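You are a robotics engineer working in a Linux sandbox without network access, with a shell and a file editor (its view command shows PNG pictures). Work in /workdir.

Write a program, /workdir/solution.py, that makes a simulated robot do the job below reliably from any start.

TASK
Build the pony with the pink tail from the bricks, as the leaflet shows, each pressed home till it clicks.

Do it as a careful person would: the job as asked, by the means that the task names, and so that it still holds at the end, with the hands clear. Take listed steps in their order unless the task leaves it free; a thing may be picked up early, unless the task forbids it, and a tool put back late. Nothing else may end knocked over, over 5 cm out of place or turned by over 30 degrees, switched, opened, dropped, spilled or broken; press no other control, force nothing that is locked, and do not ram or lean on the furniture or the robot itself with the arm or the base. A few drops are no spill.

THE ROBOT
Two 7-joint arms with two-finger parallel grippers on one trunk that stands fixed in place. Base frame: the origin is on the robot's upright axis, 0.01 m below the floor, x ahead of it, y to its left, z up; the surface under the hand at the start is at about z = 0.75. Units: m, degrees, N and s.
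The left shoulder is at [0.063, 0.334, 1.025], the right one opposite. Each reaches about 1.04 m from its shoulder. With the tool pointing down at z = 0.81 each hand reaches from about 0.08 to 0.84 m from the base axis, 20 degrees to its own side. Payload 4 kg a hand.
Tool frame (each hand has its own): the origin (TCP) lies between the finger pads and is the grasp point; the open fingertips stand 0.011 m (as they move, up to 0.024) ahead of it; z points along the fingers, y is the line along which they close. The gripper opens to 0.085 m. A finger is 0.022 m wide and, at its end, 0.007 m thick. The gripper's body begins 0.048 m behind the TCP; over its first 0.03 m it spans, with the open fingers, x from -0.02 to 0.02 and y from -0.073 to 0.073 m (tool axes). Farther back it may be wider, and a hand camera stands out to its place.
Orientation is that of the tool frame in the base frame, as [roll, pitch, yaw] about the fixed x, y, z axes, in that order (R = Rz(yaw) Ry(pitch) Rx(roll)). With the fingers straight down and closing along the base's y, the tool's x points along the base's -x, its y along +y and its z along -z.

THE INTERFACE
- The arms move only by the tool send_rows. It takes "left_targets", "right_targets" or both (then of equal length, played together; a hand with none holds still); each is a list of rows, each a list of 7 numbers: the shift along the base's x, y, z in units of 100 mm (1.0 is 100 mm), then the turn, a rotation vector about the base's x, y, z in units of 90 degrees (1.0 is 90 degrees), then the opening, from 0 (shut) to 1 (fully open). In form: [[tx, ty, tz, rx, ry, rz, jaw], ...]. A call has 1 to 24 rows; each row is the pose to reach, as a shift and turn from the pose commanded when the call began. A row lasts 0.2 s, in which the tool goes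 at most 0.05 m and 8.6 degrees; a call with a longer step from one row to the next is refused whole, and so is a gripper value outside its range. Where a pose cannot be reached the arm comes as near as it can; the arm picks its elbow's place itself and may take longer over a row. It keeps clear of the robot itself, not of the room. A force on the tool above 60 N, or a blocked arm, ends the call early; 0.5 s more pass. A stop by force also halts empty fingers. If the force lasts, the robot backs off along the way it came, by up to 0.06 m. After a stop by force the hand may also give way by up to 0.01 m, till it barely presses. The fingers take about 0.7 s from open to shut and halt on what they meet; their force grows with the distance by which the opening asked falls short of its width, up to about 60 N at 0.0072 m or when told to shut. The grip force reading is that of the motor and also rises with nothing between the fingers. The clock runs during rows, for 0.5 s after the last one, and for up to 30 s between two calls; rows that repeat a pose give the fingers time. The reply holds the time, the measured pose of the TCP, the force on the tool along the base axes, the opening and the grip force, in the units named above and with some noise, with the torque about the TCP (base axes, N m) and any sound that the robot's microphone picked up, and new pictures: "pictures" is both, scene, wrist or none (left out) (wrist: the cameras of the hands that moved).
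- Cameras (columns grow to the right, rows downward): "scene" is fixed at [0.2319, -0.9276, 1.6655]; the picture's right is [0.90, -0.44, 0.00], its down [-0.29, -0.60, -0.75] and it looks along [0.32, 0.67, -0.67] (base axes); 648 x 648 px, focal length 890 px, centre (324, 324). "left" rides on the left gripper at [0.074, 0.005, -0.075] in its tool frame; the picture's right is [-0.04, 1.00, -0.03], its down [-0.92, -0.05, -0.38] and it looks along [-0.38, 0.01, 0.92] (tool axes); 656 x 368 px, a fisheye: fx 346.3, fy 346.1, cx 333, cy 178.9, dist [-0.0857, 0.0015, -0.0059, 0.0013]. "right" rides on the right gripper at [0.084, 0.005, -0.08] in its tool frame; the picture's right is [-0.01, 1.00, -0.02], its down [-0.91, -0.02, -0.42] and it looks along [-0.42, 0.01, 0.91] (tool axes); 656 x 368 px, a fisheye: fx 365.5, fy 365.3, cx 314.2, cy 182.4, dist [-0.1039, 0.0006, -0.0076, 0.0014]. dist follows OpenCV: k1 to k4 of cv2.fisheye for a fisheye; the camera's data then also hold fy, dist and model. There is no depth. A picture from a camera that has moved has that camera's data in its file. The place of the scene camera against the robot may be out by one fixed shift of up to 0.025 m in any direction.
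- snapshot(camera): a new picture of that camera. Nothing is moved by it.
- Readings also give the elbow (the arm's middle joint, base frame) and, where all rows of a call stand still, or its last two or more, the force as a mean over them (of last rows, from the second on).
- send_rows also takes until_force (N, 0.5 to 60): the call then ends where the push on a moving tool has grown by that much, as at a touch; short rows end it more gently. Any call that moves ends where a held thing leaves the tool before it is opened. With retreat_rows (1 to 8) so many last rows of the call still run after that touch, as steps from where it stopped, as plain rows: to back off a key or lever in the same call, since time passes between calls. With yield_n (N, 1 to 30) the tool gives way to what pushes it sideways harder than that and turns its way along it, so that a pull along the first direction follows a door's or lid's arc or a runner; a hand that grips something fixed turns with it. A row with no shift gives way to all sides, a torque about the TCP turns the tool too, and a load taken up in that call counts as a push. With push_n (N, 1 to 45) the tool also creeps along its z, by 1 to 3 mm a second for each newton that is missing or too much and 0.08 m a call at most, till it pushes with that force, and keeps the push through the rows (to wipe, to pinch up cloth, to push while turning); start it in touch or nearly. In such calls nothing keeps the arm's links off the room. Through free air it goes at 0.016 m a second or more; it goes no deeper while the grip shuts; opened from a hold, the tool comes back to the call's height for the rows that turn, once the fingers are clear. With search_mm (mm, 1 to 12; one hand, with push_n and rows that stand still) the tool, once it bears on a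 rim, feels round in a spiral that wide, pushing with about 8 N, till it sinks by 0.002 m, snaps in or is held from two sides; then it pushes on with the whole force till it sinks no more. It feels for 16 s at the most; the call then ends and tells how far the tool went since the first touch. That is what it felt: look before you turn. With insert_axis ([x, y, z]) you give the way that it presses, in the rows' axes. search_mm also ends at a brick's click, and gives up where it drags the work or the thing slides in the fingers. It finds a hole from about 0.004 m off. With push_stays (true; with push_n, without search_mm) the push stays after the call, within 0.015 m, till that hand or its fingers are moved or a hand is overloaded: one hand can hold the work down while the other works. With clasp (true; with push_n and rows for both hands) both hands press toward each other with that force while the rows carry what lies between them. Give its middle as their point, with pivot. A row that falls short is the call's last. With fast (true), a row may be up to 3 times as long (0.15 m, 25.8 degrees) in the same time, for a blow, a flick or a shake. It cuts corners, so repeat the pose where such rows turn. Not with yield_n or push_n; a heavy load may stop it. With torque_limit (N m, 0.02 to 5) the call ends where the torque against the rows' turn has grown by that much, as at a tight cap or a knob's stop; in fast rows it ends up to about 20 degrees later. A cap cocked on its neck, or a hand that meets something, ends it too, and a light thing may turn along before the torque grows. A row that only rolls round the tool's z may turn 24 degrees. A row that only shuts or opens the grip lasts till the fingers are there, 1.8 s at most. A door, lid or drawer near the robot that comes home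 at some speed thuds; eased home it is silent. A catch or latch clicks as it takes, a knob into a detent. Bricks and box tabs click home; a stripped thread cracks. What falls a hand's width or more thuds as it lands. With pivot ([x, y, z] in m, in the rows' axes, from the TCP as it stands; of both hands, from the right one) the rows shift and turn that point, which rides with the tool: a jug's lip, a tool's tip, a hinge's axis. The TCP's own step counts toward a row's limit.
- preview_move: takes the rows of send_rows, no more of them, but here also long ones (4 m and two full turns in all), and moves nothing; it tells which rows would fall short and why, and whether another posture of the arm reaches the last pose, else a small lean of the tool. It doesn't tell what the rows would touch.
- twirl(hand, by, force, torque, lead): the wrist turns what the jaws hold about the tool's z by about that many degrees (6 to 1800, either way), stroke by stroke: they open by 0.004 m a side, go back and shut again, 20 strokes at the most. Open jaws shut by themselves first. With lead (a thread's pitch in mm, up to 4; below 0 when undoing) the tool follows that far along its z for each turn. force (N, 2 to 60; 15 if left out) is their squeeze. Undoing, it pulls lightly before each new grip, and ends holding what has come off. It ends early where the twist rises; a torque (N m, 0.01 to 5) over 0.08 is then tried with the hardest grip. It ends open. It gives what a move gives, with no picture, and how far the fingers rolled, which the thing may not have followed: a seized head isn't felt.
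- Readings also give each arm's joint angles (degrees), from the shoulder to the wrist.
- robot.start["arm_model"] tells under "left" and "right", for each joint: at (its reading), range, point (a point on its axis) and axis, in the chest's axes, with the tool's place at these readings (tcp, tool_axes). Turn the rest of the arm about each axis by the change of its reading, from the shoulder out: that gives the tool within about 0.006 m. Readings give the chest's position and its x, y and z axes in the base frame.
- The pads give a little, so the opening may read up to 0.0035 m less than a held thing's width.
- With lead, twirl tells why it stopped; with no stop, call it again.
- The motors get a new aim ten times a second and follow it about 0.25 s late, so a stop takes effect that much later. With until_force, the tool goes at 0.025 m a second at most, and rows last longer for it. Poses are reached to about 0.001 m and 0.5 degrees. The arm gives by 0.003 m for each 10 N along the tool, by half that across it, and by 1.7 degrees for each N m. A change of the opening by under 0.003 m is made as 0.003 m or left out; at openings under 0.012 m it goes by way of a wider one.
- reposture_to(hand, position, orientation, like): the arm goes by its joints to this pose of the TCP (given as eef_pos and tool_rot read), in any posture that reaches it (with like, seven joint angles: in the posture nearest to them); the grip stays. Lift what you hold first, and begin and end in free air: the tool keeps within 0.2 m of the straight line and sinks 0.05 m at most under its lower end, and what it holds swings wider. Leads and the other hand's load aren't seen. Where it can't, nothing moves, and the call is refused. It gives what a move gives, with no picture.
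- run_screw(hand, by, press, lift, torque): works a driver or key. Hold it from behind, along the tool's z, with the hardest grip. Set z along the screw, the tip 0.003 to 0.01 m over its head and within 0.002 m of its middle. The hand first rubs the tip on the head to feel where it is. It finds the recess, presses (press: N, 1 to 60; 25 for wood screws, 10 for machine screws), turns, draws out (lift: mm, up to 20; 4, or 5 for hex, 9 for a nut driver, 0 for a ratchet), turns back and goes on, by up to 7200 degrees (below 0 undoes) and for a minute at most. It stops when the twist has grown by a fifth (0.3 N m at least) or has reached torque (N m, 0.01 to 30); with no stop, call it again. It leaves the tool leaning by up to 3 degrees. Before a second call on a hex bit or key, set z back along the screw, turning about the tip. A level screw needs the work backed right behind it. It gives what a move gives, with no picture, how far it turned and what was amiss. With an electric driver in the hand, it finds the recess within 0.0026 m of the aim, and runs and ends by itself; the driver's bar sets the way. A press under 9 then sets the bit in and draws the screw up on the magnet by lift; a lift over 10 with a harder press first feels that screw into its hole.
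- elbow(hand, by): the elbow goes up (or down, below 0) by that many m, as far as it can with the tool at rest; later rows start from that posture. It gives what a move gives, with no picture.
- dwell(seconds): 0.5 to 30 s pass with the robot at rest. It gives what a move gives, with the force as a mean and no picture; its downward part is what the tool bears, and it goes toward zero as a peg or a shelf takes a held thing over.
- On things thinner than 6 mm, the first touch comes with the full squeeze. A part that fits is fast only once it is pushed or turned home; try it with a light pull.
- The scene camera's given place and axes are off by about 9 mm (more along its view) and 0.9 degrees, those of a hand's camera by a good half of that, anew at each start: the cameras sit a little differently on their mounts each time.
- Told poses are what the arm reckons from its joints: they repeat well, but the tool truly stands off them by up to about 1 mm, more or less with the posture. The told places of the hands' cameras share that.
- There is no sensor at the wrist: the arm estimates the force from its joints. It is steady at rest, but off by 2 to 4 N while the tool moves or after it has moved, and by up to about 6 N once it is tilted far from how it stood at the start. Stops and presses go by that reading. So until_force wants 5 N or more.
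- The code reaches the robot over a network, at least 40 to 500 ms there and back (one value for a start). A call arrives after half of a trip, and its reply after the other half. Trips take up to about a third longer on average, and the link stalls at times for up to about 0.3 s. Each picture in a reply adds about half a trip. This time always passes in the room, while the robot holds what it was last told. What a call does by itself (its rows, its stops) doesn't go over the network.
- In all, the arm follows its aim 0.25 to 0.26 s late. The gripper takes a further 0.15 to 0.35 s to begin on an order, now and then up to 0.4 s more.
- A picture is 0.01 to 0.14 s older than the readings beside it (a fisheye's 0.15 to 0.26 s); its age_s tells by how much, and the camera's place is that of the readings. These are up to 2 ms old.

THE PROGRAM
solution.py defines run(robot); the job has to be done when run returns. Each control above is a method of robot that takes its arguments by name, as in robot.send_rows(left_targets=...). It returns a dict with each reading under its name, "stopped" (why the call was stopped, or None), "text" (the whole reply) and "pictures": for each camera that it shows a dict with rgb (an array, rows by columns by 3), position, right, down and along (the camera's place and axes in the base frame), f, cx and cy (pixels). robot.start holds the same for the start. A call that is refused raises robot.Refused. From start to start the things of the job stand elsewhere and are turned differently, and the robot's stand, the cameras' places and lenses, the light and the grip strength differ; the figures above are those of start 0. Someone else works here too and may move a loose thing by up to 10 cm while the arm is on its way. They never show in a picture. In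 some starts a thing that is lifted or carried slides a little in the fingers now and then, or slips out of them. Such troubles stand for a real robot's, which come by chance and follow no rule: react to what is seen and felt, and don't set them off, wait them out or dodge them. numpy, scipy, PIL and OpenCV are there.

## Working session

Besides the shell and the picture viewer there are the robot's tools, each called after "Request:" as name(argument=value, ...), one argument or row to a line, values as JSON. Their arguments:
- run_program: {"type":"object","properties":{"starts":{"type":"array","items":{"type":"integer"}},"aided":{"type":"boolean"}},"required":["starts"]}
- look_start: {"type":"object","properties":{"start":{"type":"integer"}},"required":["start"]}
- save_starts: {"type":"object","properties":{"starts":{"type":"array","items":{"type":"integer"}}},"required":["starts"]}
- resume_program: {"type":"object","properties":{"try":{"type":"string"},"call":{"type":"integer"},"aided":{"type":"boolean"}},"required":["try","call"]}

Start 0 reads:
clock: 0.0
left_eef_pos: [0.3748, 0.0317, 1.0464]
left_tool_rot: [180.0, 0.0, 180.0]
left_contact_force: [0.0, 0.0, 0.0]
left_moment: [0.0, 0.0, 0.0]
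left_grip_width: 0.0853
left_grasp_force: 0.1
left_joint angles: [39.4, 17.8, -5.3, 85.1, 1.7, 77.2, 135.1]
left_elbow: [0.1622, 0.2531, 1.4262]
right_eef_pos: [0.4613, -0.2877, 1.0557]
right_tool_rot: [-180.0, 0.0, 180.0]
right_contact_force: [0.0, 0.0, 0.0]
right_moment: [0.0, 0.0, 0.0]
right_grip_width: 0.0853
right_grasp_force: 0.0
right_joint angles: [-42.4, 34.1, -81.9, 87.9, 33.7, 87.2, 140.2]
right_elbow: [0.2228, -0.493, 1.377]
chest position: [0.0, -0.0001, 1.0248]
chest axes: [[1.0, 0.0004, 0.0], [-0.0004, 1.0, 0.0], [0.0, 0.0, 1.0]]
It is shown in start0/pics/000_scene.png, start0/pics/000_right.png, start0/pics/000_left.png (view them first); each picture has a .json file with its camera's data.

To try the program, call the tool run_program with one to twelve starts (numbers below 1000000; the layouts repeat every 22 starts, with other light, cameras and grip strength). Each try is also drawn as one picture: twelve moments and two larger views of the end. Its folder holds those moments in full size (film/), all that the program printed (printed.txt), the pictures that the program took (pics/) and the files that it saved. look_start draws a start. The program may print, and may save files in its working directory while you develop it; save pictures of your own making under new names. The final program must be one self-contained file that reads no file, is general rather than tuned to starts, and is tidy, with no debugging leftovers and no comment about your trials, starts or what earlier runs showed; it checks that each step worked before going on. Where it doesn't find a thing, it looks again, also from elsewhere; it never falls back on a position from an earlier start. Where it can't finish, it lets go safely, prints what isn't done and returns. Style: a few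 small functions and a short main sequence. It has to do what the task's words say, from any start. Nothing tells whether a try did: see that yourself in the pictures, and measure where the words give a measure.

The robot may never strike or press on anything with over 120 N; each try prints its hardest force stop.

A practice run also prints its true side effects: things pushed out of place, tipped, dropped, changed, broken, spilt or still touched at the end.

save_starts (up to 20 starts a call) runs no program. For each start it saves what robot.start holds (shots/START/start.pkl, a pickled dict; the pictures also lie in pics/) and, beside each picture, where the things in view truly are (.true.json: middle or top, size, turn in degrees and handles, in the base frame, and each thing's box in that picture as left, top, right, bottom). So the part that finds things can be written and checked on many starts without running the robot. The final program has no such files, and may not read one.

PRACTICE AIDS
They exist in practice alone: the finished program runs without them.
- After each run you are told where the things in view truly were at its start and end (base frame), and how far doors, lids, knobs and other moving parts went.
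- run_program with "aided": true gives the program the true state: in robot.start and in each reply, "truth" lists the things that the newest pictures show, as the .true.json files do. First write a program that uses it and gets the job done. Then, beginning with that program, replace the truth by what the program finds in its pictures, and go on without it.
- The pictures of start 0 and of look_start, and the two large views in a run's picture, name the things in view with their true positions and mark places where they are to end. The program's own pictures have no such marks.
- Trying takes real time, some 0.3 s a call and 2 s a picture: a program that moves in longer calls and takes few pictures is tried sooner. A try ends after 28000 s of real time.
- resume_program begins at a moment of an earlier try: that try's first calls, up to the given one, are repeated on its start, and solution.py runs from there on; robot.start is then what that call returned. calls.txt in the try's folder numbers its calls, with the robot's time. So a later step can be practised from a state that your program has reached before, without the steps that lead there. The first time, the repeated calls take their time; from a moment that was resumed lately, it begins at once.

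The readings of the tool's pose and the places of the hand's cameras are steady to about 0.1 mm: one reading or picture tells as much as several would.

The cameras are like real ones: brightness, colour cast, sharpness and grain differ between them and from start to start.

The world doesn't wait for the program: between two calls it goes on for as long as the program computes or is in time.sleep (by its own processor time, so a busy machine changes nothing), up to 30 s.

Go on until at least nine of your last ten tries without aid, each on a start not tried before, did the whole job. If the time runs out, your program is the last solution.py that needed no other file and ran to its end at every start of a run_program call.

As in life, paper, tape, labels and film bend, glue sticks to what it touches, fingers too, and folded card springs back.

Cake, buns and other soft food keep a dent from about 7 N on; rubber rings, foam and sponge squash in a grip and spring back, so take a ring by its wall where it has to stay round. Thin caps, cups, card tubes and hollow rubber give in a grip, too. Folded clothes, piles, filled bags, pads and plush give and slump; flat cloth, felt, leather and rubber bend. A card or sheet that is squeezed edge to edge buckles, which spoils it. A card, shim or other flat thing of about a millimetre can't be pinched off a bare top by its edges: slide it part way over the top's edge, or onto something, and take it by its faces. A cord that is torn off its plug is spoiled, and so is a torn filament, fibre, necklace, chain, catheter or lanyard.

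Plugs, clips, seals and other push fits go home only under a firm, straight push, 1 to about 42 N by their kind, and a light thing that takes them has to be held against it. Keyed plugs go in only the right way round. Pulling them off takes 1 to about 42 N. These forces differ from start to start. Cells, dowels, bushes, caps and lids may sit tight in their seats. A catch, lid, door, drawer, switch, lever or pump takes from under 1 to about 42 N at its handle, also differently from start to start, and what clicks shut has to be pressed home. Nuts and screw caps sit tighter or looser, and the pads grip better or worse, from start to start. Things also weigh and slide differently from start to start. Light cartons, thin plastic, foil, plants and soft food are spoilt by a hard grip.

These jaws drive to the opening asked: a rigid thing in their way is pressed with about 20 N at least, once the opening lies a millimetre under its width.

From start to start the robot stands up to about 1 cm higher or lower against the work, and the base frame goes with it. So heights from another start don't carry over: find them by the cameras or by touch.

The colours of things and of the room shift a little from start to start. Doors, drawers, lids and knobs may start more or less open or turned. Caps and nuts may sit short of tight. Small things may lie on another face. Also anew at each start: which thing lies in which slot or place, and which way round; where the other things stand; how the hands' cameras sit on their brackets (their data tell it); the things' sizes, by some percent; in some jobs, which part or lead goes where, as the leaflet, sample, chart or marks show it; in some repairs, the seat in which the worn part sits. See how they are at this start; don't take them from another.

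```bash
cd /workdir && ls -laR . | head -50 && cat start0/pics/*.json && nproc && free -g && python3 -c "import cv2, numpy, scipy; print(cv2.__version__, numpy.__version__, scipy.__version__)"; pip list 2>/dev/null
```

```text
.:
total 16
drwxr-xr-x  4 agent agent 4096 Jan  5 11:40 .
drwxr-xr-x 22 root  root  4096 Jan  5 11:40 ..
drwxr-xr-x  2 agent agent 4096 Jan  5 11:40 pics
drwxr-xr-x  3 agent agent 4096 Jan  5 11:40 start0

./pics:
total 8
drwxr-xr-x 2 agent agent 4096 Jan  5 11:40 .
drwxr-xr-x 4 agent agent 4096 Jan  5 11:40 ..

./start0:
total 12
drwxr-xr-x 3 agent agent 4096 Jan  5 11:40 .
drwxr-xr-x 4 agent agent 4096 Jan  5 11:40 ..
drwxr-xr-x 2 agent agent 4096 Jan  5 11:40 pics

./start0/pics:
total 1300
drwxr-xr-x 2 agent agent   4096 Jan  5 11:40 .
drwxr-xr-x 3 agent agent   4096 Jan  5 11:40 ..
-rw-r--r-- 1 agent agent    274 Jan  1  1970 000_left.json
-rw-r--r-- 1 agent agent 351627 Jan  1  1970 000_left.png
-rw-r--r-- 1 agent agent    274 Jan  1  1970 000_right.json
-rw-r--r-- 1 agent agent 332225 Jan  1  1970 000_right.png
-rw-r--r-- 1 agent agent    199 Jan  1  1970 000_scene.json
-rw-r--r-- 1 agent agent 620741 Jan  1  1970 000_scene.png
{"position": [0.2987, 0.0378, 1.1218], "right": [0.0424, 0.9986, 0.0306], "down": [0.9229, -0.0509, 0.3817], "along": [0.3828, 0.012, -0.9238], "f": 346.3, "cx": 333.0, "cy": 178.9, "fy": 346.1, "dist": [-0.0857, 0.0015, -0.0059, 0.0013], "model": "fisheye", "age_s": 0.208}{"position": [0.3769, -0.2822, 1.135], "right": [0.0118, 0.9998, 0.0149], "down": [0.9098, -0.0169, 0.4148], "along": [0.4149, 0.0086, -0.9098], "f": 365.5, "cx": 314.2, "cy": 182.4, "fy": 365.3, "dist": [-0.1039, 0.0006, -0.0076, 0.0014], "model": "fisheye", "age_s": 0.16}{"position": [0.2319, -0.9276, 1.6655], "right": [0.9003, -0.4352, 0.0], "down":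 [-0.2896, -0.5991, -0.7465], "along": [0.3249, 0.6721, -0.6654], "f": 890.2, "cx": 324.0, "cy": 324.0, "age_s": 0.105}2
               total        used        free      shared  buff/cache   available
Mem:               3           0           3           0           0           3
Swap:              0           0           0
4.12.0 2.3.5 1.16.1
```

View /workdir/start0/pics/000_scene.png

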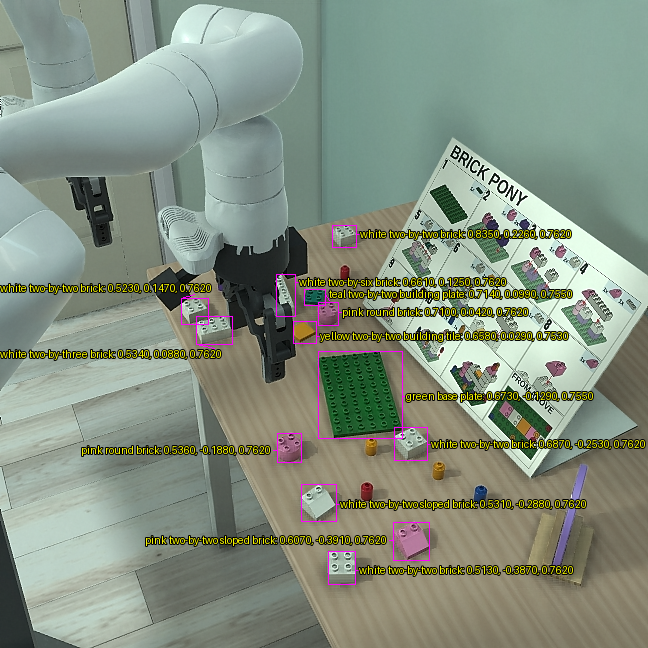

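View /workdir/start0/pics/000_right.png

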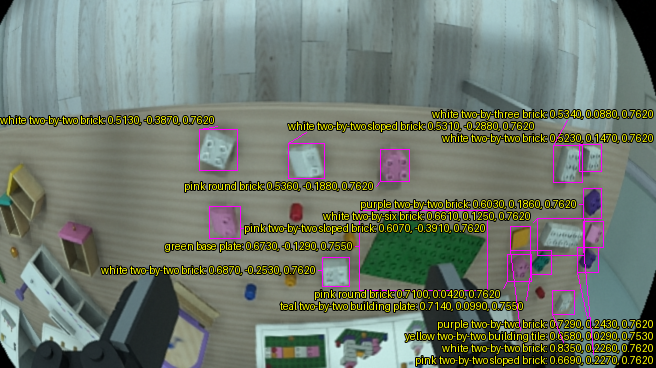

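View /workdir/start0/pics/000_left.png

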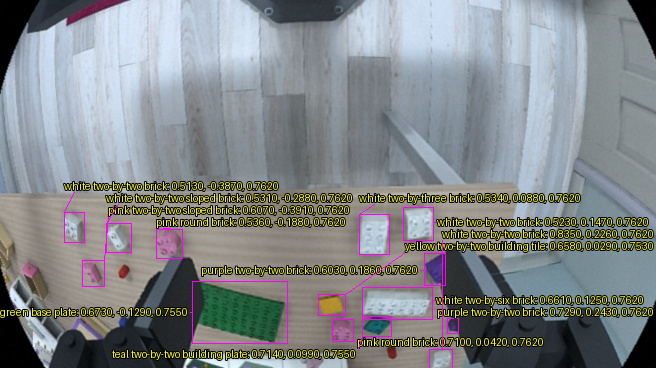

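Request:
save_starts(
  starts=[0,1,2,3,4,5,6,7,8,9,10,11,12,13,14,15,16,17,18,19],
)

```text
shots/0: start.pkl, pics/000_scene.true.json, pics/000_right.true.json, pics/000_left.true.json
shots/1: start.pkl, pics/000_scene.true.json, pics/000_right.true.json, pics/000_left.true.json
shots/2: start.pkl, pics/000_scene.true.json, pics/000_right.true.json, pics/000_left.true.json
shots/3: start.pkl, pics/000_scene.true.json, pics/000_right.true.json, pics/000_left.true.json
shots/4: start.pkl, pics/000_scene.true.json, pics/000_right.true.json, pics/000_left.true.json
shots/5: start.pkl, pics/000_scene.true.json, pics/000_right.true.json, pics/000_left.true.json
shots/6: start.pkl, pics/000_scene.true.json, pics/000_right.true.json, pics/000_left.true.json
shots/7: start.pkl, pics/000_scene.true.json, pics/000_right.true.json, pics/000_left.true.json
shots/8: start.pkl, pics/000_scene.true.json, pics/000_right.true.json, pics/000_left.true.json
shots/9: start.pkl, pics/000_scene.true.json, pics/000_right.true.json, pics/000_left.true.json
shots/10: start.pkl, pics/000_scene.true.json, pics/000_right.true.json, pics/000_left.true.json
shots/11: start.pkl, pics/000_scene.true.json, pics/000_right.true.json, pics/000_left.true.json
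shots/12: start.pkl, pics/000_scene.true.json, pics/000_right.true.json, pics/000_left.true.json
shots/13: start.pkl, pics/000_scene.true.json, pics/000_right.true.json, pics/000_left.true.json
shots/14: start.pkl, pics/000_scene.true.json, pics/000_right.true.json, pics/000_left.true.json
shots/15: start.pkl, pics/000_scene.true.json, pics/000_right.true.json, pics/000_left.true.json
shots/16: start.pkl, pics/000_scene.true.json, pics/000_right.true.json, pics/000_left.true.json
shots/17: start.pkl, pics/000_scene.true.json, pics/000_right.true.json, pics/000_left.true.json
shots/18: start.pkl, pics/000_scene.true.json, pics/000_right.true.json, pics/000_left.true.json
shots/19: start.pkl, pics/000_scene.true.json, pics/000_right.true.json, pics/000_left.true.json
```

```bash
cd /workdir && ls -R shots | head -30; cat shots/0/pics/*scene*.true.json; python3 --version; python3 -c "import torch" ; python3 -c "import sklearn"; python3 -c "import numba"; python3 -c "import matplotlib"; which gcc g++
```

```text
shots:
0
1
10
11
12
13
14
15
16
17
18
19
2
3
4
5
6
7
8
9

shots/0:
pics
start.pkl

shots/0/pics:
000_left.json
000_left.png
000_left.true.json
{"time_s": 0.0, "things": [{"name": "green base plate", "centre": [0.673, -0.129, 0.755], "size": [0.16, 0.096, 0.011], "yaw": -108.0, "tilt": 0, "foot_top_z": [0.75, 0.76], "box": [318, 351, 402, 438]}, {"name": "purple two-by-two brick", "centre": [0.603, 0.186, 0.762], "size": [0.032, 0.032, 0.023], "yaw": 122.0, "tilt": 0, "foot_top_z": [0.75, 0.773]}, {"name": "purple two-by-two brick", "centre": [0.729, 0.243, 0.762], "size": [0.032, 0.032, 0.023], "yaw": 70.0, "tilt": 0, "foot_top_z": [0.75, 0.773]}, {"name": "pink round brick", "centre": [0.536, -0.188, 0.762], "size": [0.032, 0.032, 0.023], "yaw": 96.0, "tilt": 0, "foot_top_z":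 [0.75, 0.773], "box": [277, 433, 301, 462]}, {"name": "white two-by-two brick", "centre": [0.687, -0.253, 0.762], "size": [0.032, 0.032, 0.023], "yaw": -85.0, "tilt": 0, "foot_top_z": [0.75, 0.773], "box": [394, 427, 427, 460]}, {"name": "white two-by-two brick", "centre": [0.523, 0.147, 0.762], "size": [0.032, 0.032, 0.023], "yaw": -86.0, "tilt": 0, "foot_top_z": [0.75, 0.773], "box": [181, 298, 208, 324]}, {"name": "pink round brick", "centre": [0.71, 0.042, 0.762], "size": [0.032, 0.032, 0.023], "yaw": 78.0, "tilt": 0, "foot_top_z": [0.75, 0.773], "box": [318, 302, 338, 325]}, {"name": "white two-by-six brick", "centre": [0.661, 0.125, 0.762], "size": [0.096, 0.032, 0.023], "yaw": 79.0, "tilt": 0, "foot_top_z": [0.75, 0.773], "box": [276, 274, 295, 316]}, {"name": "pink two-by-two sloped brick", "centre": [0.607, -0.391, 0.762], "size": [0.032, 0.032, 0.023], "yaw": -87.0, "tilt": 0, "foot_top_z": [0.75, 0.773], "box": [393, 522, 429, 560]}, {"name": "white two-by-two sloped brick", "centre": [0.531, -0.288, 0.762], "size": [0.032, 0.032, 0.023], "yaw": -75.0, "tilt": 0, "foot_top_z": [0.75, 0.773], "box": [301, 484, 336, 521]}, {"name": "teal two-by-two building plate", "centre": [0.714, 0.099, 0.755], "size": [0.032, 0.032, 0.011], "yaw": 55.0, "tilt": 0, "foot_top_z": [0.75, 0.76], "box": [304, 289, 325, 305]}, {"name": "white two-by-two brick", "centre": [0.513, -0.387, 0.762], "size": [0.032, 0.032, 0.023], "yaw": 64.0, "tilt": 0, "foot_top_z": [0.75, 0.773], "box": [328, 551, 355, 584]}, {"name": "yellow two-by-two building tile", "centre": [0.658, 0.029, 0.753], "size": [0.032, 0.032, 0.006], "yaw": -78.0, "tilt": 0, "foot_top_z": [0.75, 0.756], "box": [293, 321, 316, 343]}, {"name": "white two-by-two brick", "centre": [0.835, 0.226, 0.762], "size": [0.032, 0.032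, 0.023], "yaw": 91.0, "tilt": 0, "foot_top_z": [0.75, 0.773], "box": [332, 225, 356, 247]}, {"name": "white two-by-three brick", "centre": [0.534, 0.088, 0.762], "size": [0.048, 0.032, 0.023], "yaw": 175.0, "tilt": 0, "foot_top_z": [0.75, 0.773], "box": [196, 316, 232, 344]}, {"name": "pink two-by-two sloped brick", "centre": [0.669, 0.227, 0.762], "size": [0.032, 0.032, 0.023], "yaw": -98.0, "tilt": 0, "foot_top_z": [0.75, 0.773]}]}Python 3.13.15Traceback (most recent call last):
  File "<string>", line 1, in <module>
    import torch
ModuleNotFoundError: No module named 'torch'
Traceback (most recent call last):
  File "<string>", line 1, in <module>
    import sklearn
ModuleNotFoundError: No module named 'sklearn'
Traceback (most recent call last):
  File "<string>", line 1, in <module>
    import numba
ModuleNotFoundError: No module named 'numba'
Traceback (most recent call last):
  File "<string>", line 1, in <module>
    import matplotlib
ModuleNotFoundError: No module named 'matplotlib'
which: no gcc in (/usr/local/sbin:/usr/local/bin:/usr/sbin:/usr/bin:/sbin:/bin)
which: no g++ in (/usr/local/sbin:/usr/local/bin:/usr/sbin:/usr/bin:/sbin:/bin)
```

```bash
cd /workdir && mkdir -p v && python3 -c "
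import pickle, json, numpy as np
d=pickle.load(open('shots/0/start.pkl','rb'))
for k,v in d.items():
    if k=='pictures':
        for c,p in v.items():
            print(c,{a:(b if a!='rgb' else b.shape) for a,b in p.items()})
    else: print(k,repr(v))
import cv2
for g in range(4):
  ims=[cv2.imread(f'shots/{i}/pics/000_scene.png') for i in range(g*6,min(20,g*6+6))]
  while len(ims)<6: ims.append(ims[0]*0)
  cv2.imwrite(f'v/scenes{g}.png',np.vstack([np.hstack(ims[:3]),np.hstack(ims[3:])]))
"

```

```text
stopped None
text 'clock: 0.0\nleft_eef_pos: [0.3748, 0.0317, 1.0464]\nleft_tool_rot: [180.0, 0.0, 180.0]\nleft_contact_force: [0.0, 0.0, 0.0]\nleft_moment: [0.0, 0.0, 0.0]\nleft_grip_width: 0.0853\nleft_grasp_force: 0.1\nleft_joint angles: [39.4, 17.8, -5.3, 85.1, 1.7, 77.2, 135.1]\nleft_elbow: [0.1622, 0.2531, 1.4262]\nright_eef_pos: [0.4613, -0.2877, 1.0557]\nright_tool_rot: [-180.0, 0.0, 180.0]\nright_contact_force: [0.0, 0.0, 0.0]\nright_moment: [0.0, 0.0, 0.0]\nright_grip_width: 0.0853\nright_grasp_force: 0.0\nright_joint angles: [-42.4, 34.1, -81.9, 87.9, 33.7, 87.2, 140.2]\nright_elbow: [0.2228, -0.493, 1.377]\nchest position: [0.0, -0.0001, 1.0248]\nchest axes: [[1.0, 0.0004, 0.0], [-0.0004, 1.0, 0.0], [0.0, 0.0, 1.0]]'
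clock 0.0
left_eef_pos [0.3748, 0.0317, 1.0464]
left_tool_rot [180.0, 0.0, 180.0]
left_contact_force [0.0, 0.0, 0.0]
left_moment [0.0, 0.0, 0.0]
left_grip_width 0.0853
left_grasp_force 0.1
left_joint angles [39.4, 17.8, -5.3, 85.1, 1.7, 77.2, 135.1]
left_elbow [0.1622, 0.2531, 1.4262]
right_eef_pos [0.4613, -0.2877, 1.0557]
right_tool_rot [-180.0, 0.0, 180.0]
right_contact_force [0.0, 0.0, 0.0]
right_moment [0.0, 0.0, 0.0]
right_grip_width 0.0853
right_grasp_force 0.0
right_joint angles [-42.4, 34.1, -81.9, 87.9, 33.7, 87.2, 140.2]
right_elbow [0.2228, -0.493, 1.377]
chest position [0.0, -0.0001, 1.0248]
chest axes [[1.0, 0.0004, 0.0], [-0.0004, 1.0, 0.0], [0.0, 0.0, 1.0]]
scene {'position': array([ 0.2319, -0.9276,  1.6655]), 'right': array([ 0.9003, -0.4352,  0.    ]), 'down': array([-0.2896, -0.5991, -0.7465]), 'along': array([ 0.3249,  0.6721, -0.6654]), 'f': 890.2, 'cx': 324.0, 'cy': 324.0, 'age_s': 0.105, 'rgb': (648, 648, 3)}
right {'position': array([ 0.3769, -0.2822,  1.135 ]), 'right': array([0.0118, 0.9998, 0.0149]), 'down': array([ 0.9098, -0.0169,  0.4148]), 'along': array([ 0.4149,  0.0086, -0.9098]), 'f': 365.5, 'cx': 314.2, 'cy': 182.4, 'fy': 365.3, 'dist': array([-0.1039,  0.0006, -0.0076,  0.0014]), 'model': 'fisheye', 'age_s': 0.16, 'rgb': (368, 656, 3)}
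left {'position': array([0.2987, 0.0378, 1.1218]), 'right': array([0.0424, 0.9986, 0.0306]), 'down': array([ 0.9229, -0.0509,  0.3817]), 'along': array([ 0.3828,  0.012 , -0.9238]), 'f': 346.3, 'cx': 333.0, 'cy': 178.9, 'fy': 346.1, 'dist': array([-0.0857,  0.0015, -0.0059,  0.0013]), 'model': 'fisheye', 'age_s': 0.208, 'rgb': (368, 656, 3)}
arm_model {'left': {'at': [39.43, 17.81, -5.35, 85.1, 1.67, 77.16, 135.09], 'range': [[-175.0, 175.0], [-126.0, 126.0], [-175.0, 175.0], [2.0, 145.0], [-175.0, 175.0], [-117.0, 117.0], [-175.0, 175.0]], 'point': [[0.06, 0.33, -0.1284], [0.0634, 0.3341, 0.0], [0.1172, 0.2982, 0.2003], [0.1624, 0.2528, 0.4008], [0.3019, 0.1048, 0.3547], [0.3749, 0.0318, 0.3312], [0.3748, 0.0317, 0.1637]], 'axis': [[0.0, 0.0, -1.0], [0.6352, 0.7724, 0.0], [0.2362, -0.1942, 0.9521], [0.7009, 0.7127, -0.0285], [0.6907, -0.6882, -0.2221], [0.7058, 0.7084, 0.0], [0.0001, -0.0002, -1.0]], 'slides': [False, False, False, False, False, False, False], 'tcp': [0.3748, 0.0316, 0.0217], 'tool_axes': [[-1.0, -0.0002, -0.0001], [-0.0002, 1.0, -0.0002], [0.0001, -0.0002, -1.0]]}, 'right': {'at': [-42.36, 34.07, -81.91, 87.91, 33.73, 87.17, 140.23], 'range': [[-175.0, 175.0], [-126.0, 126.0], [-175.0, 175.0], [2.0, 145.0], [-175.0, 175.0], [-117.0, 117.0], [-175.0, 175.0]], 'point': [[0.06, -0.33, -0.1284], [0.0564, -0.334, 0.0], [0.1392, -0.4181, 0.1743], [0.223, -0.4933, 0.3521], [0.3798, -0.356, 0.3455], [0.461, -0.2882, 0.3404], [0.461, -0.288, 0.1729]], 'axis': [[0.0, 0.0, 1.0], [0.6738, 0.7389, 0.0], [-0.4139, 0.3775, -0.8283], [-0.5112, 0.6566, 0.5546], [-0.7679, -0.6388, 0.0485], [-0.6395, 0.7688, 0.0], [-0.0006, -0.0005, 1.0]], 'slides': [False, False, False, False, False, False, False], 'tcp': [0.4611, -0.2879, 0.0309], 'tool_axes': [[-1.0, 0.0002, -0.0006],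 [0.0002, 1.0, 0.0005], [0.0006, 0.0005, -1.0]]}}
```

Request:
save_starts(
  starts=[20,21,22,23,24,25,26,27,28,29,30,31,32,33,34,35,36,37,38,39],
)

```text
shots/20: start.pkl, pics/000_scene.true.json, pics/000_right.true.json, pics/000_left.true.json
shots/21: start.pkl, pics/000_scene.true.json, pics/000_right.true.json, pics/000_left.true.json
shots/22: start.pkl, pics/000_scene.true.json, pics/000_right.true.json, pics/000_left.true.json
shots/23: start.pkl, pics/000_scene.true.json, pics/000_right.true.json, pics/000_left.true.json
shots/24: start.pkl, pics/000_scene.true.json, pics/000_right.true.json, pics/000_left.true.json
shots/25: start.pkl, pics/000_scene.true.json, pics/000_right.true.json, pics/000_left.true.json
shots/26: start.pkl, pics/000_scene.true.json, pics/000_right.true.json, pics/000_left.true.json
shots/27: start.pkl, pics/000_scene.true.json, pics/000_right.true.json, pics/000_left.true.json
shots/28: start.pkl, pics/000_scene.true.json, pics/000_right.true.json, pics/000_left.true.json
shots/29: start.pkl, pics/000_scene.true.json, pics/000_right.true.json, pics/000_left.true.json
shots/30: start.pkl, pics/000_scene.true.json, pics/000_right.true.json, pics/000_left.true.json
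shots/31: start.pkl, pics/000_scene.true.json, pics/000_right.true.json, pics/000_left.true.json
shots/32: start.pkl, pics/000_scene.true.json, pics/000_right.true.json, pics/000_left.true.json
shots/33: start.pkl, pics/000_scene.true.json, pics/000_right.true.json, pics/000_left.true.json
shots/34: start.pkl, pics/000_scene.true.json, pics/000_right.true.json, pics/000_left.true.json
shots/35: start.pkl, pics/000_scene.true.json, pics/000_right.true.json, pics/000_left.true.json
shots/36: start.pkl, pics/000_scene.true.json, pics/000_right.true.json, pics/000_left.true.json
shots/37: start.pkl, pics/000_scene.true.json, pics/000_right.true.json, pics/000_left.true.json
shots/38: start.pkl, pics/000_scene.true.json, pics/000_right.true.json, pics/000_left.true.json
shots/39: start.pkl, pics/000_scene.true.json, pics/000_right.true.json, pics/000_left.true.json
```

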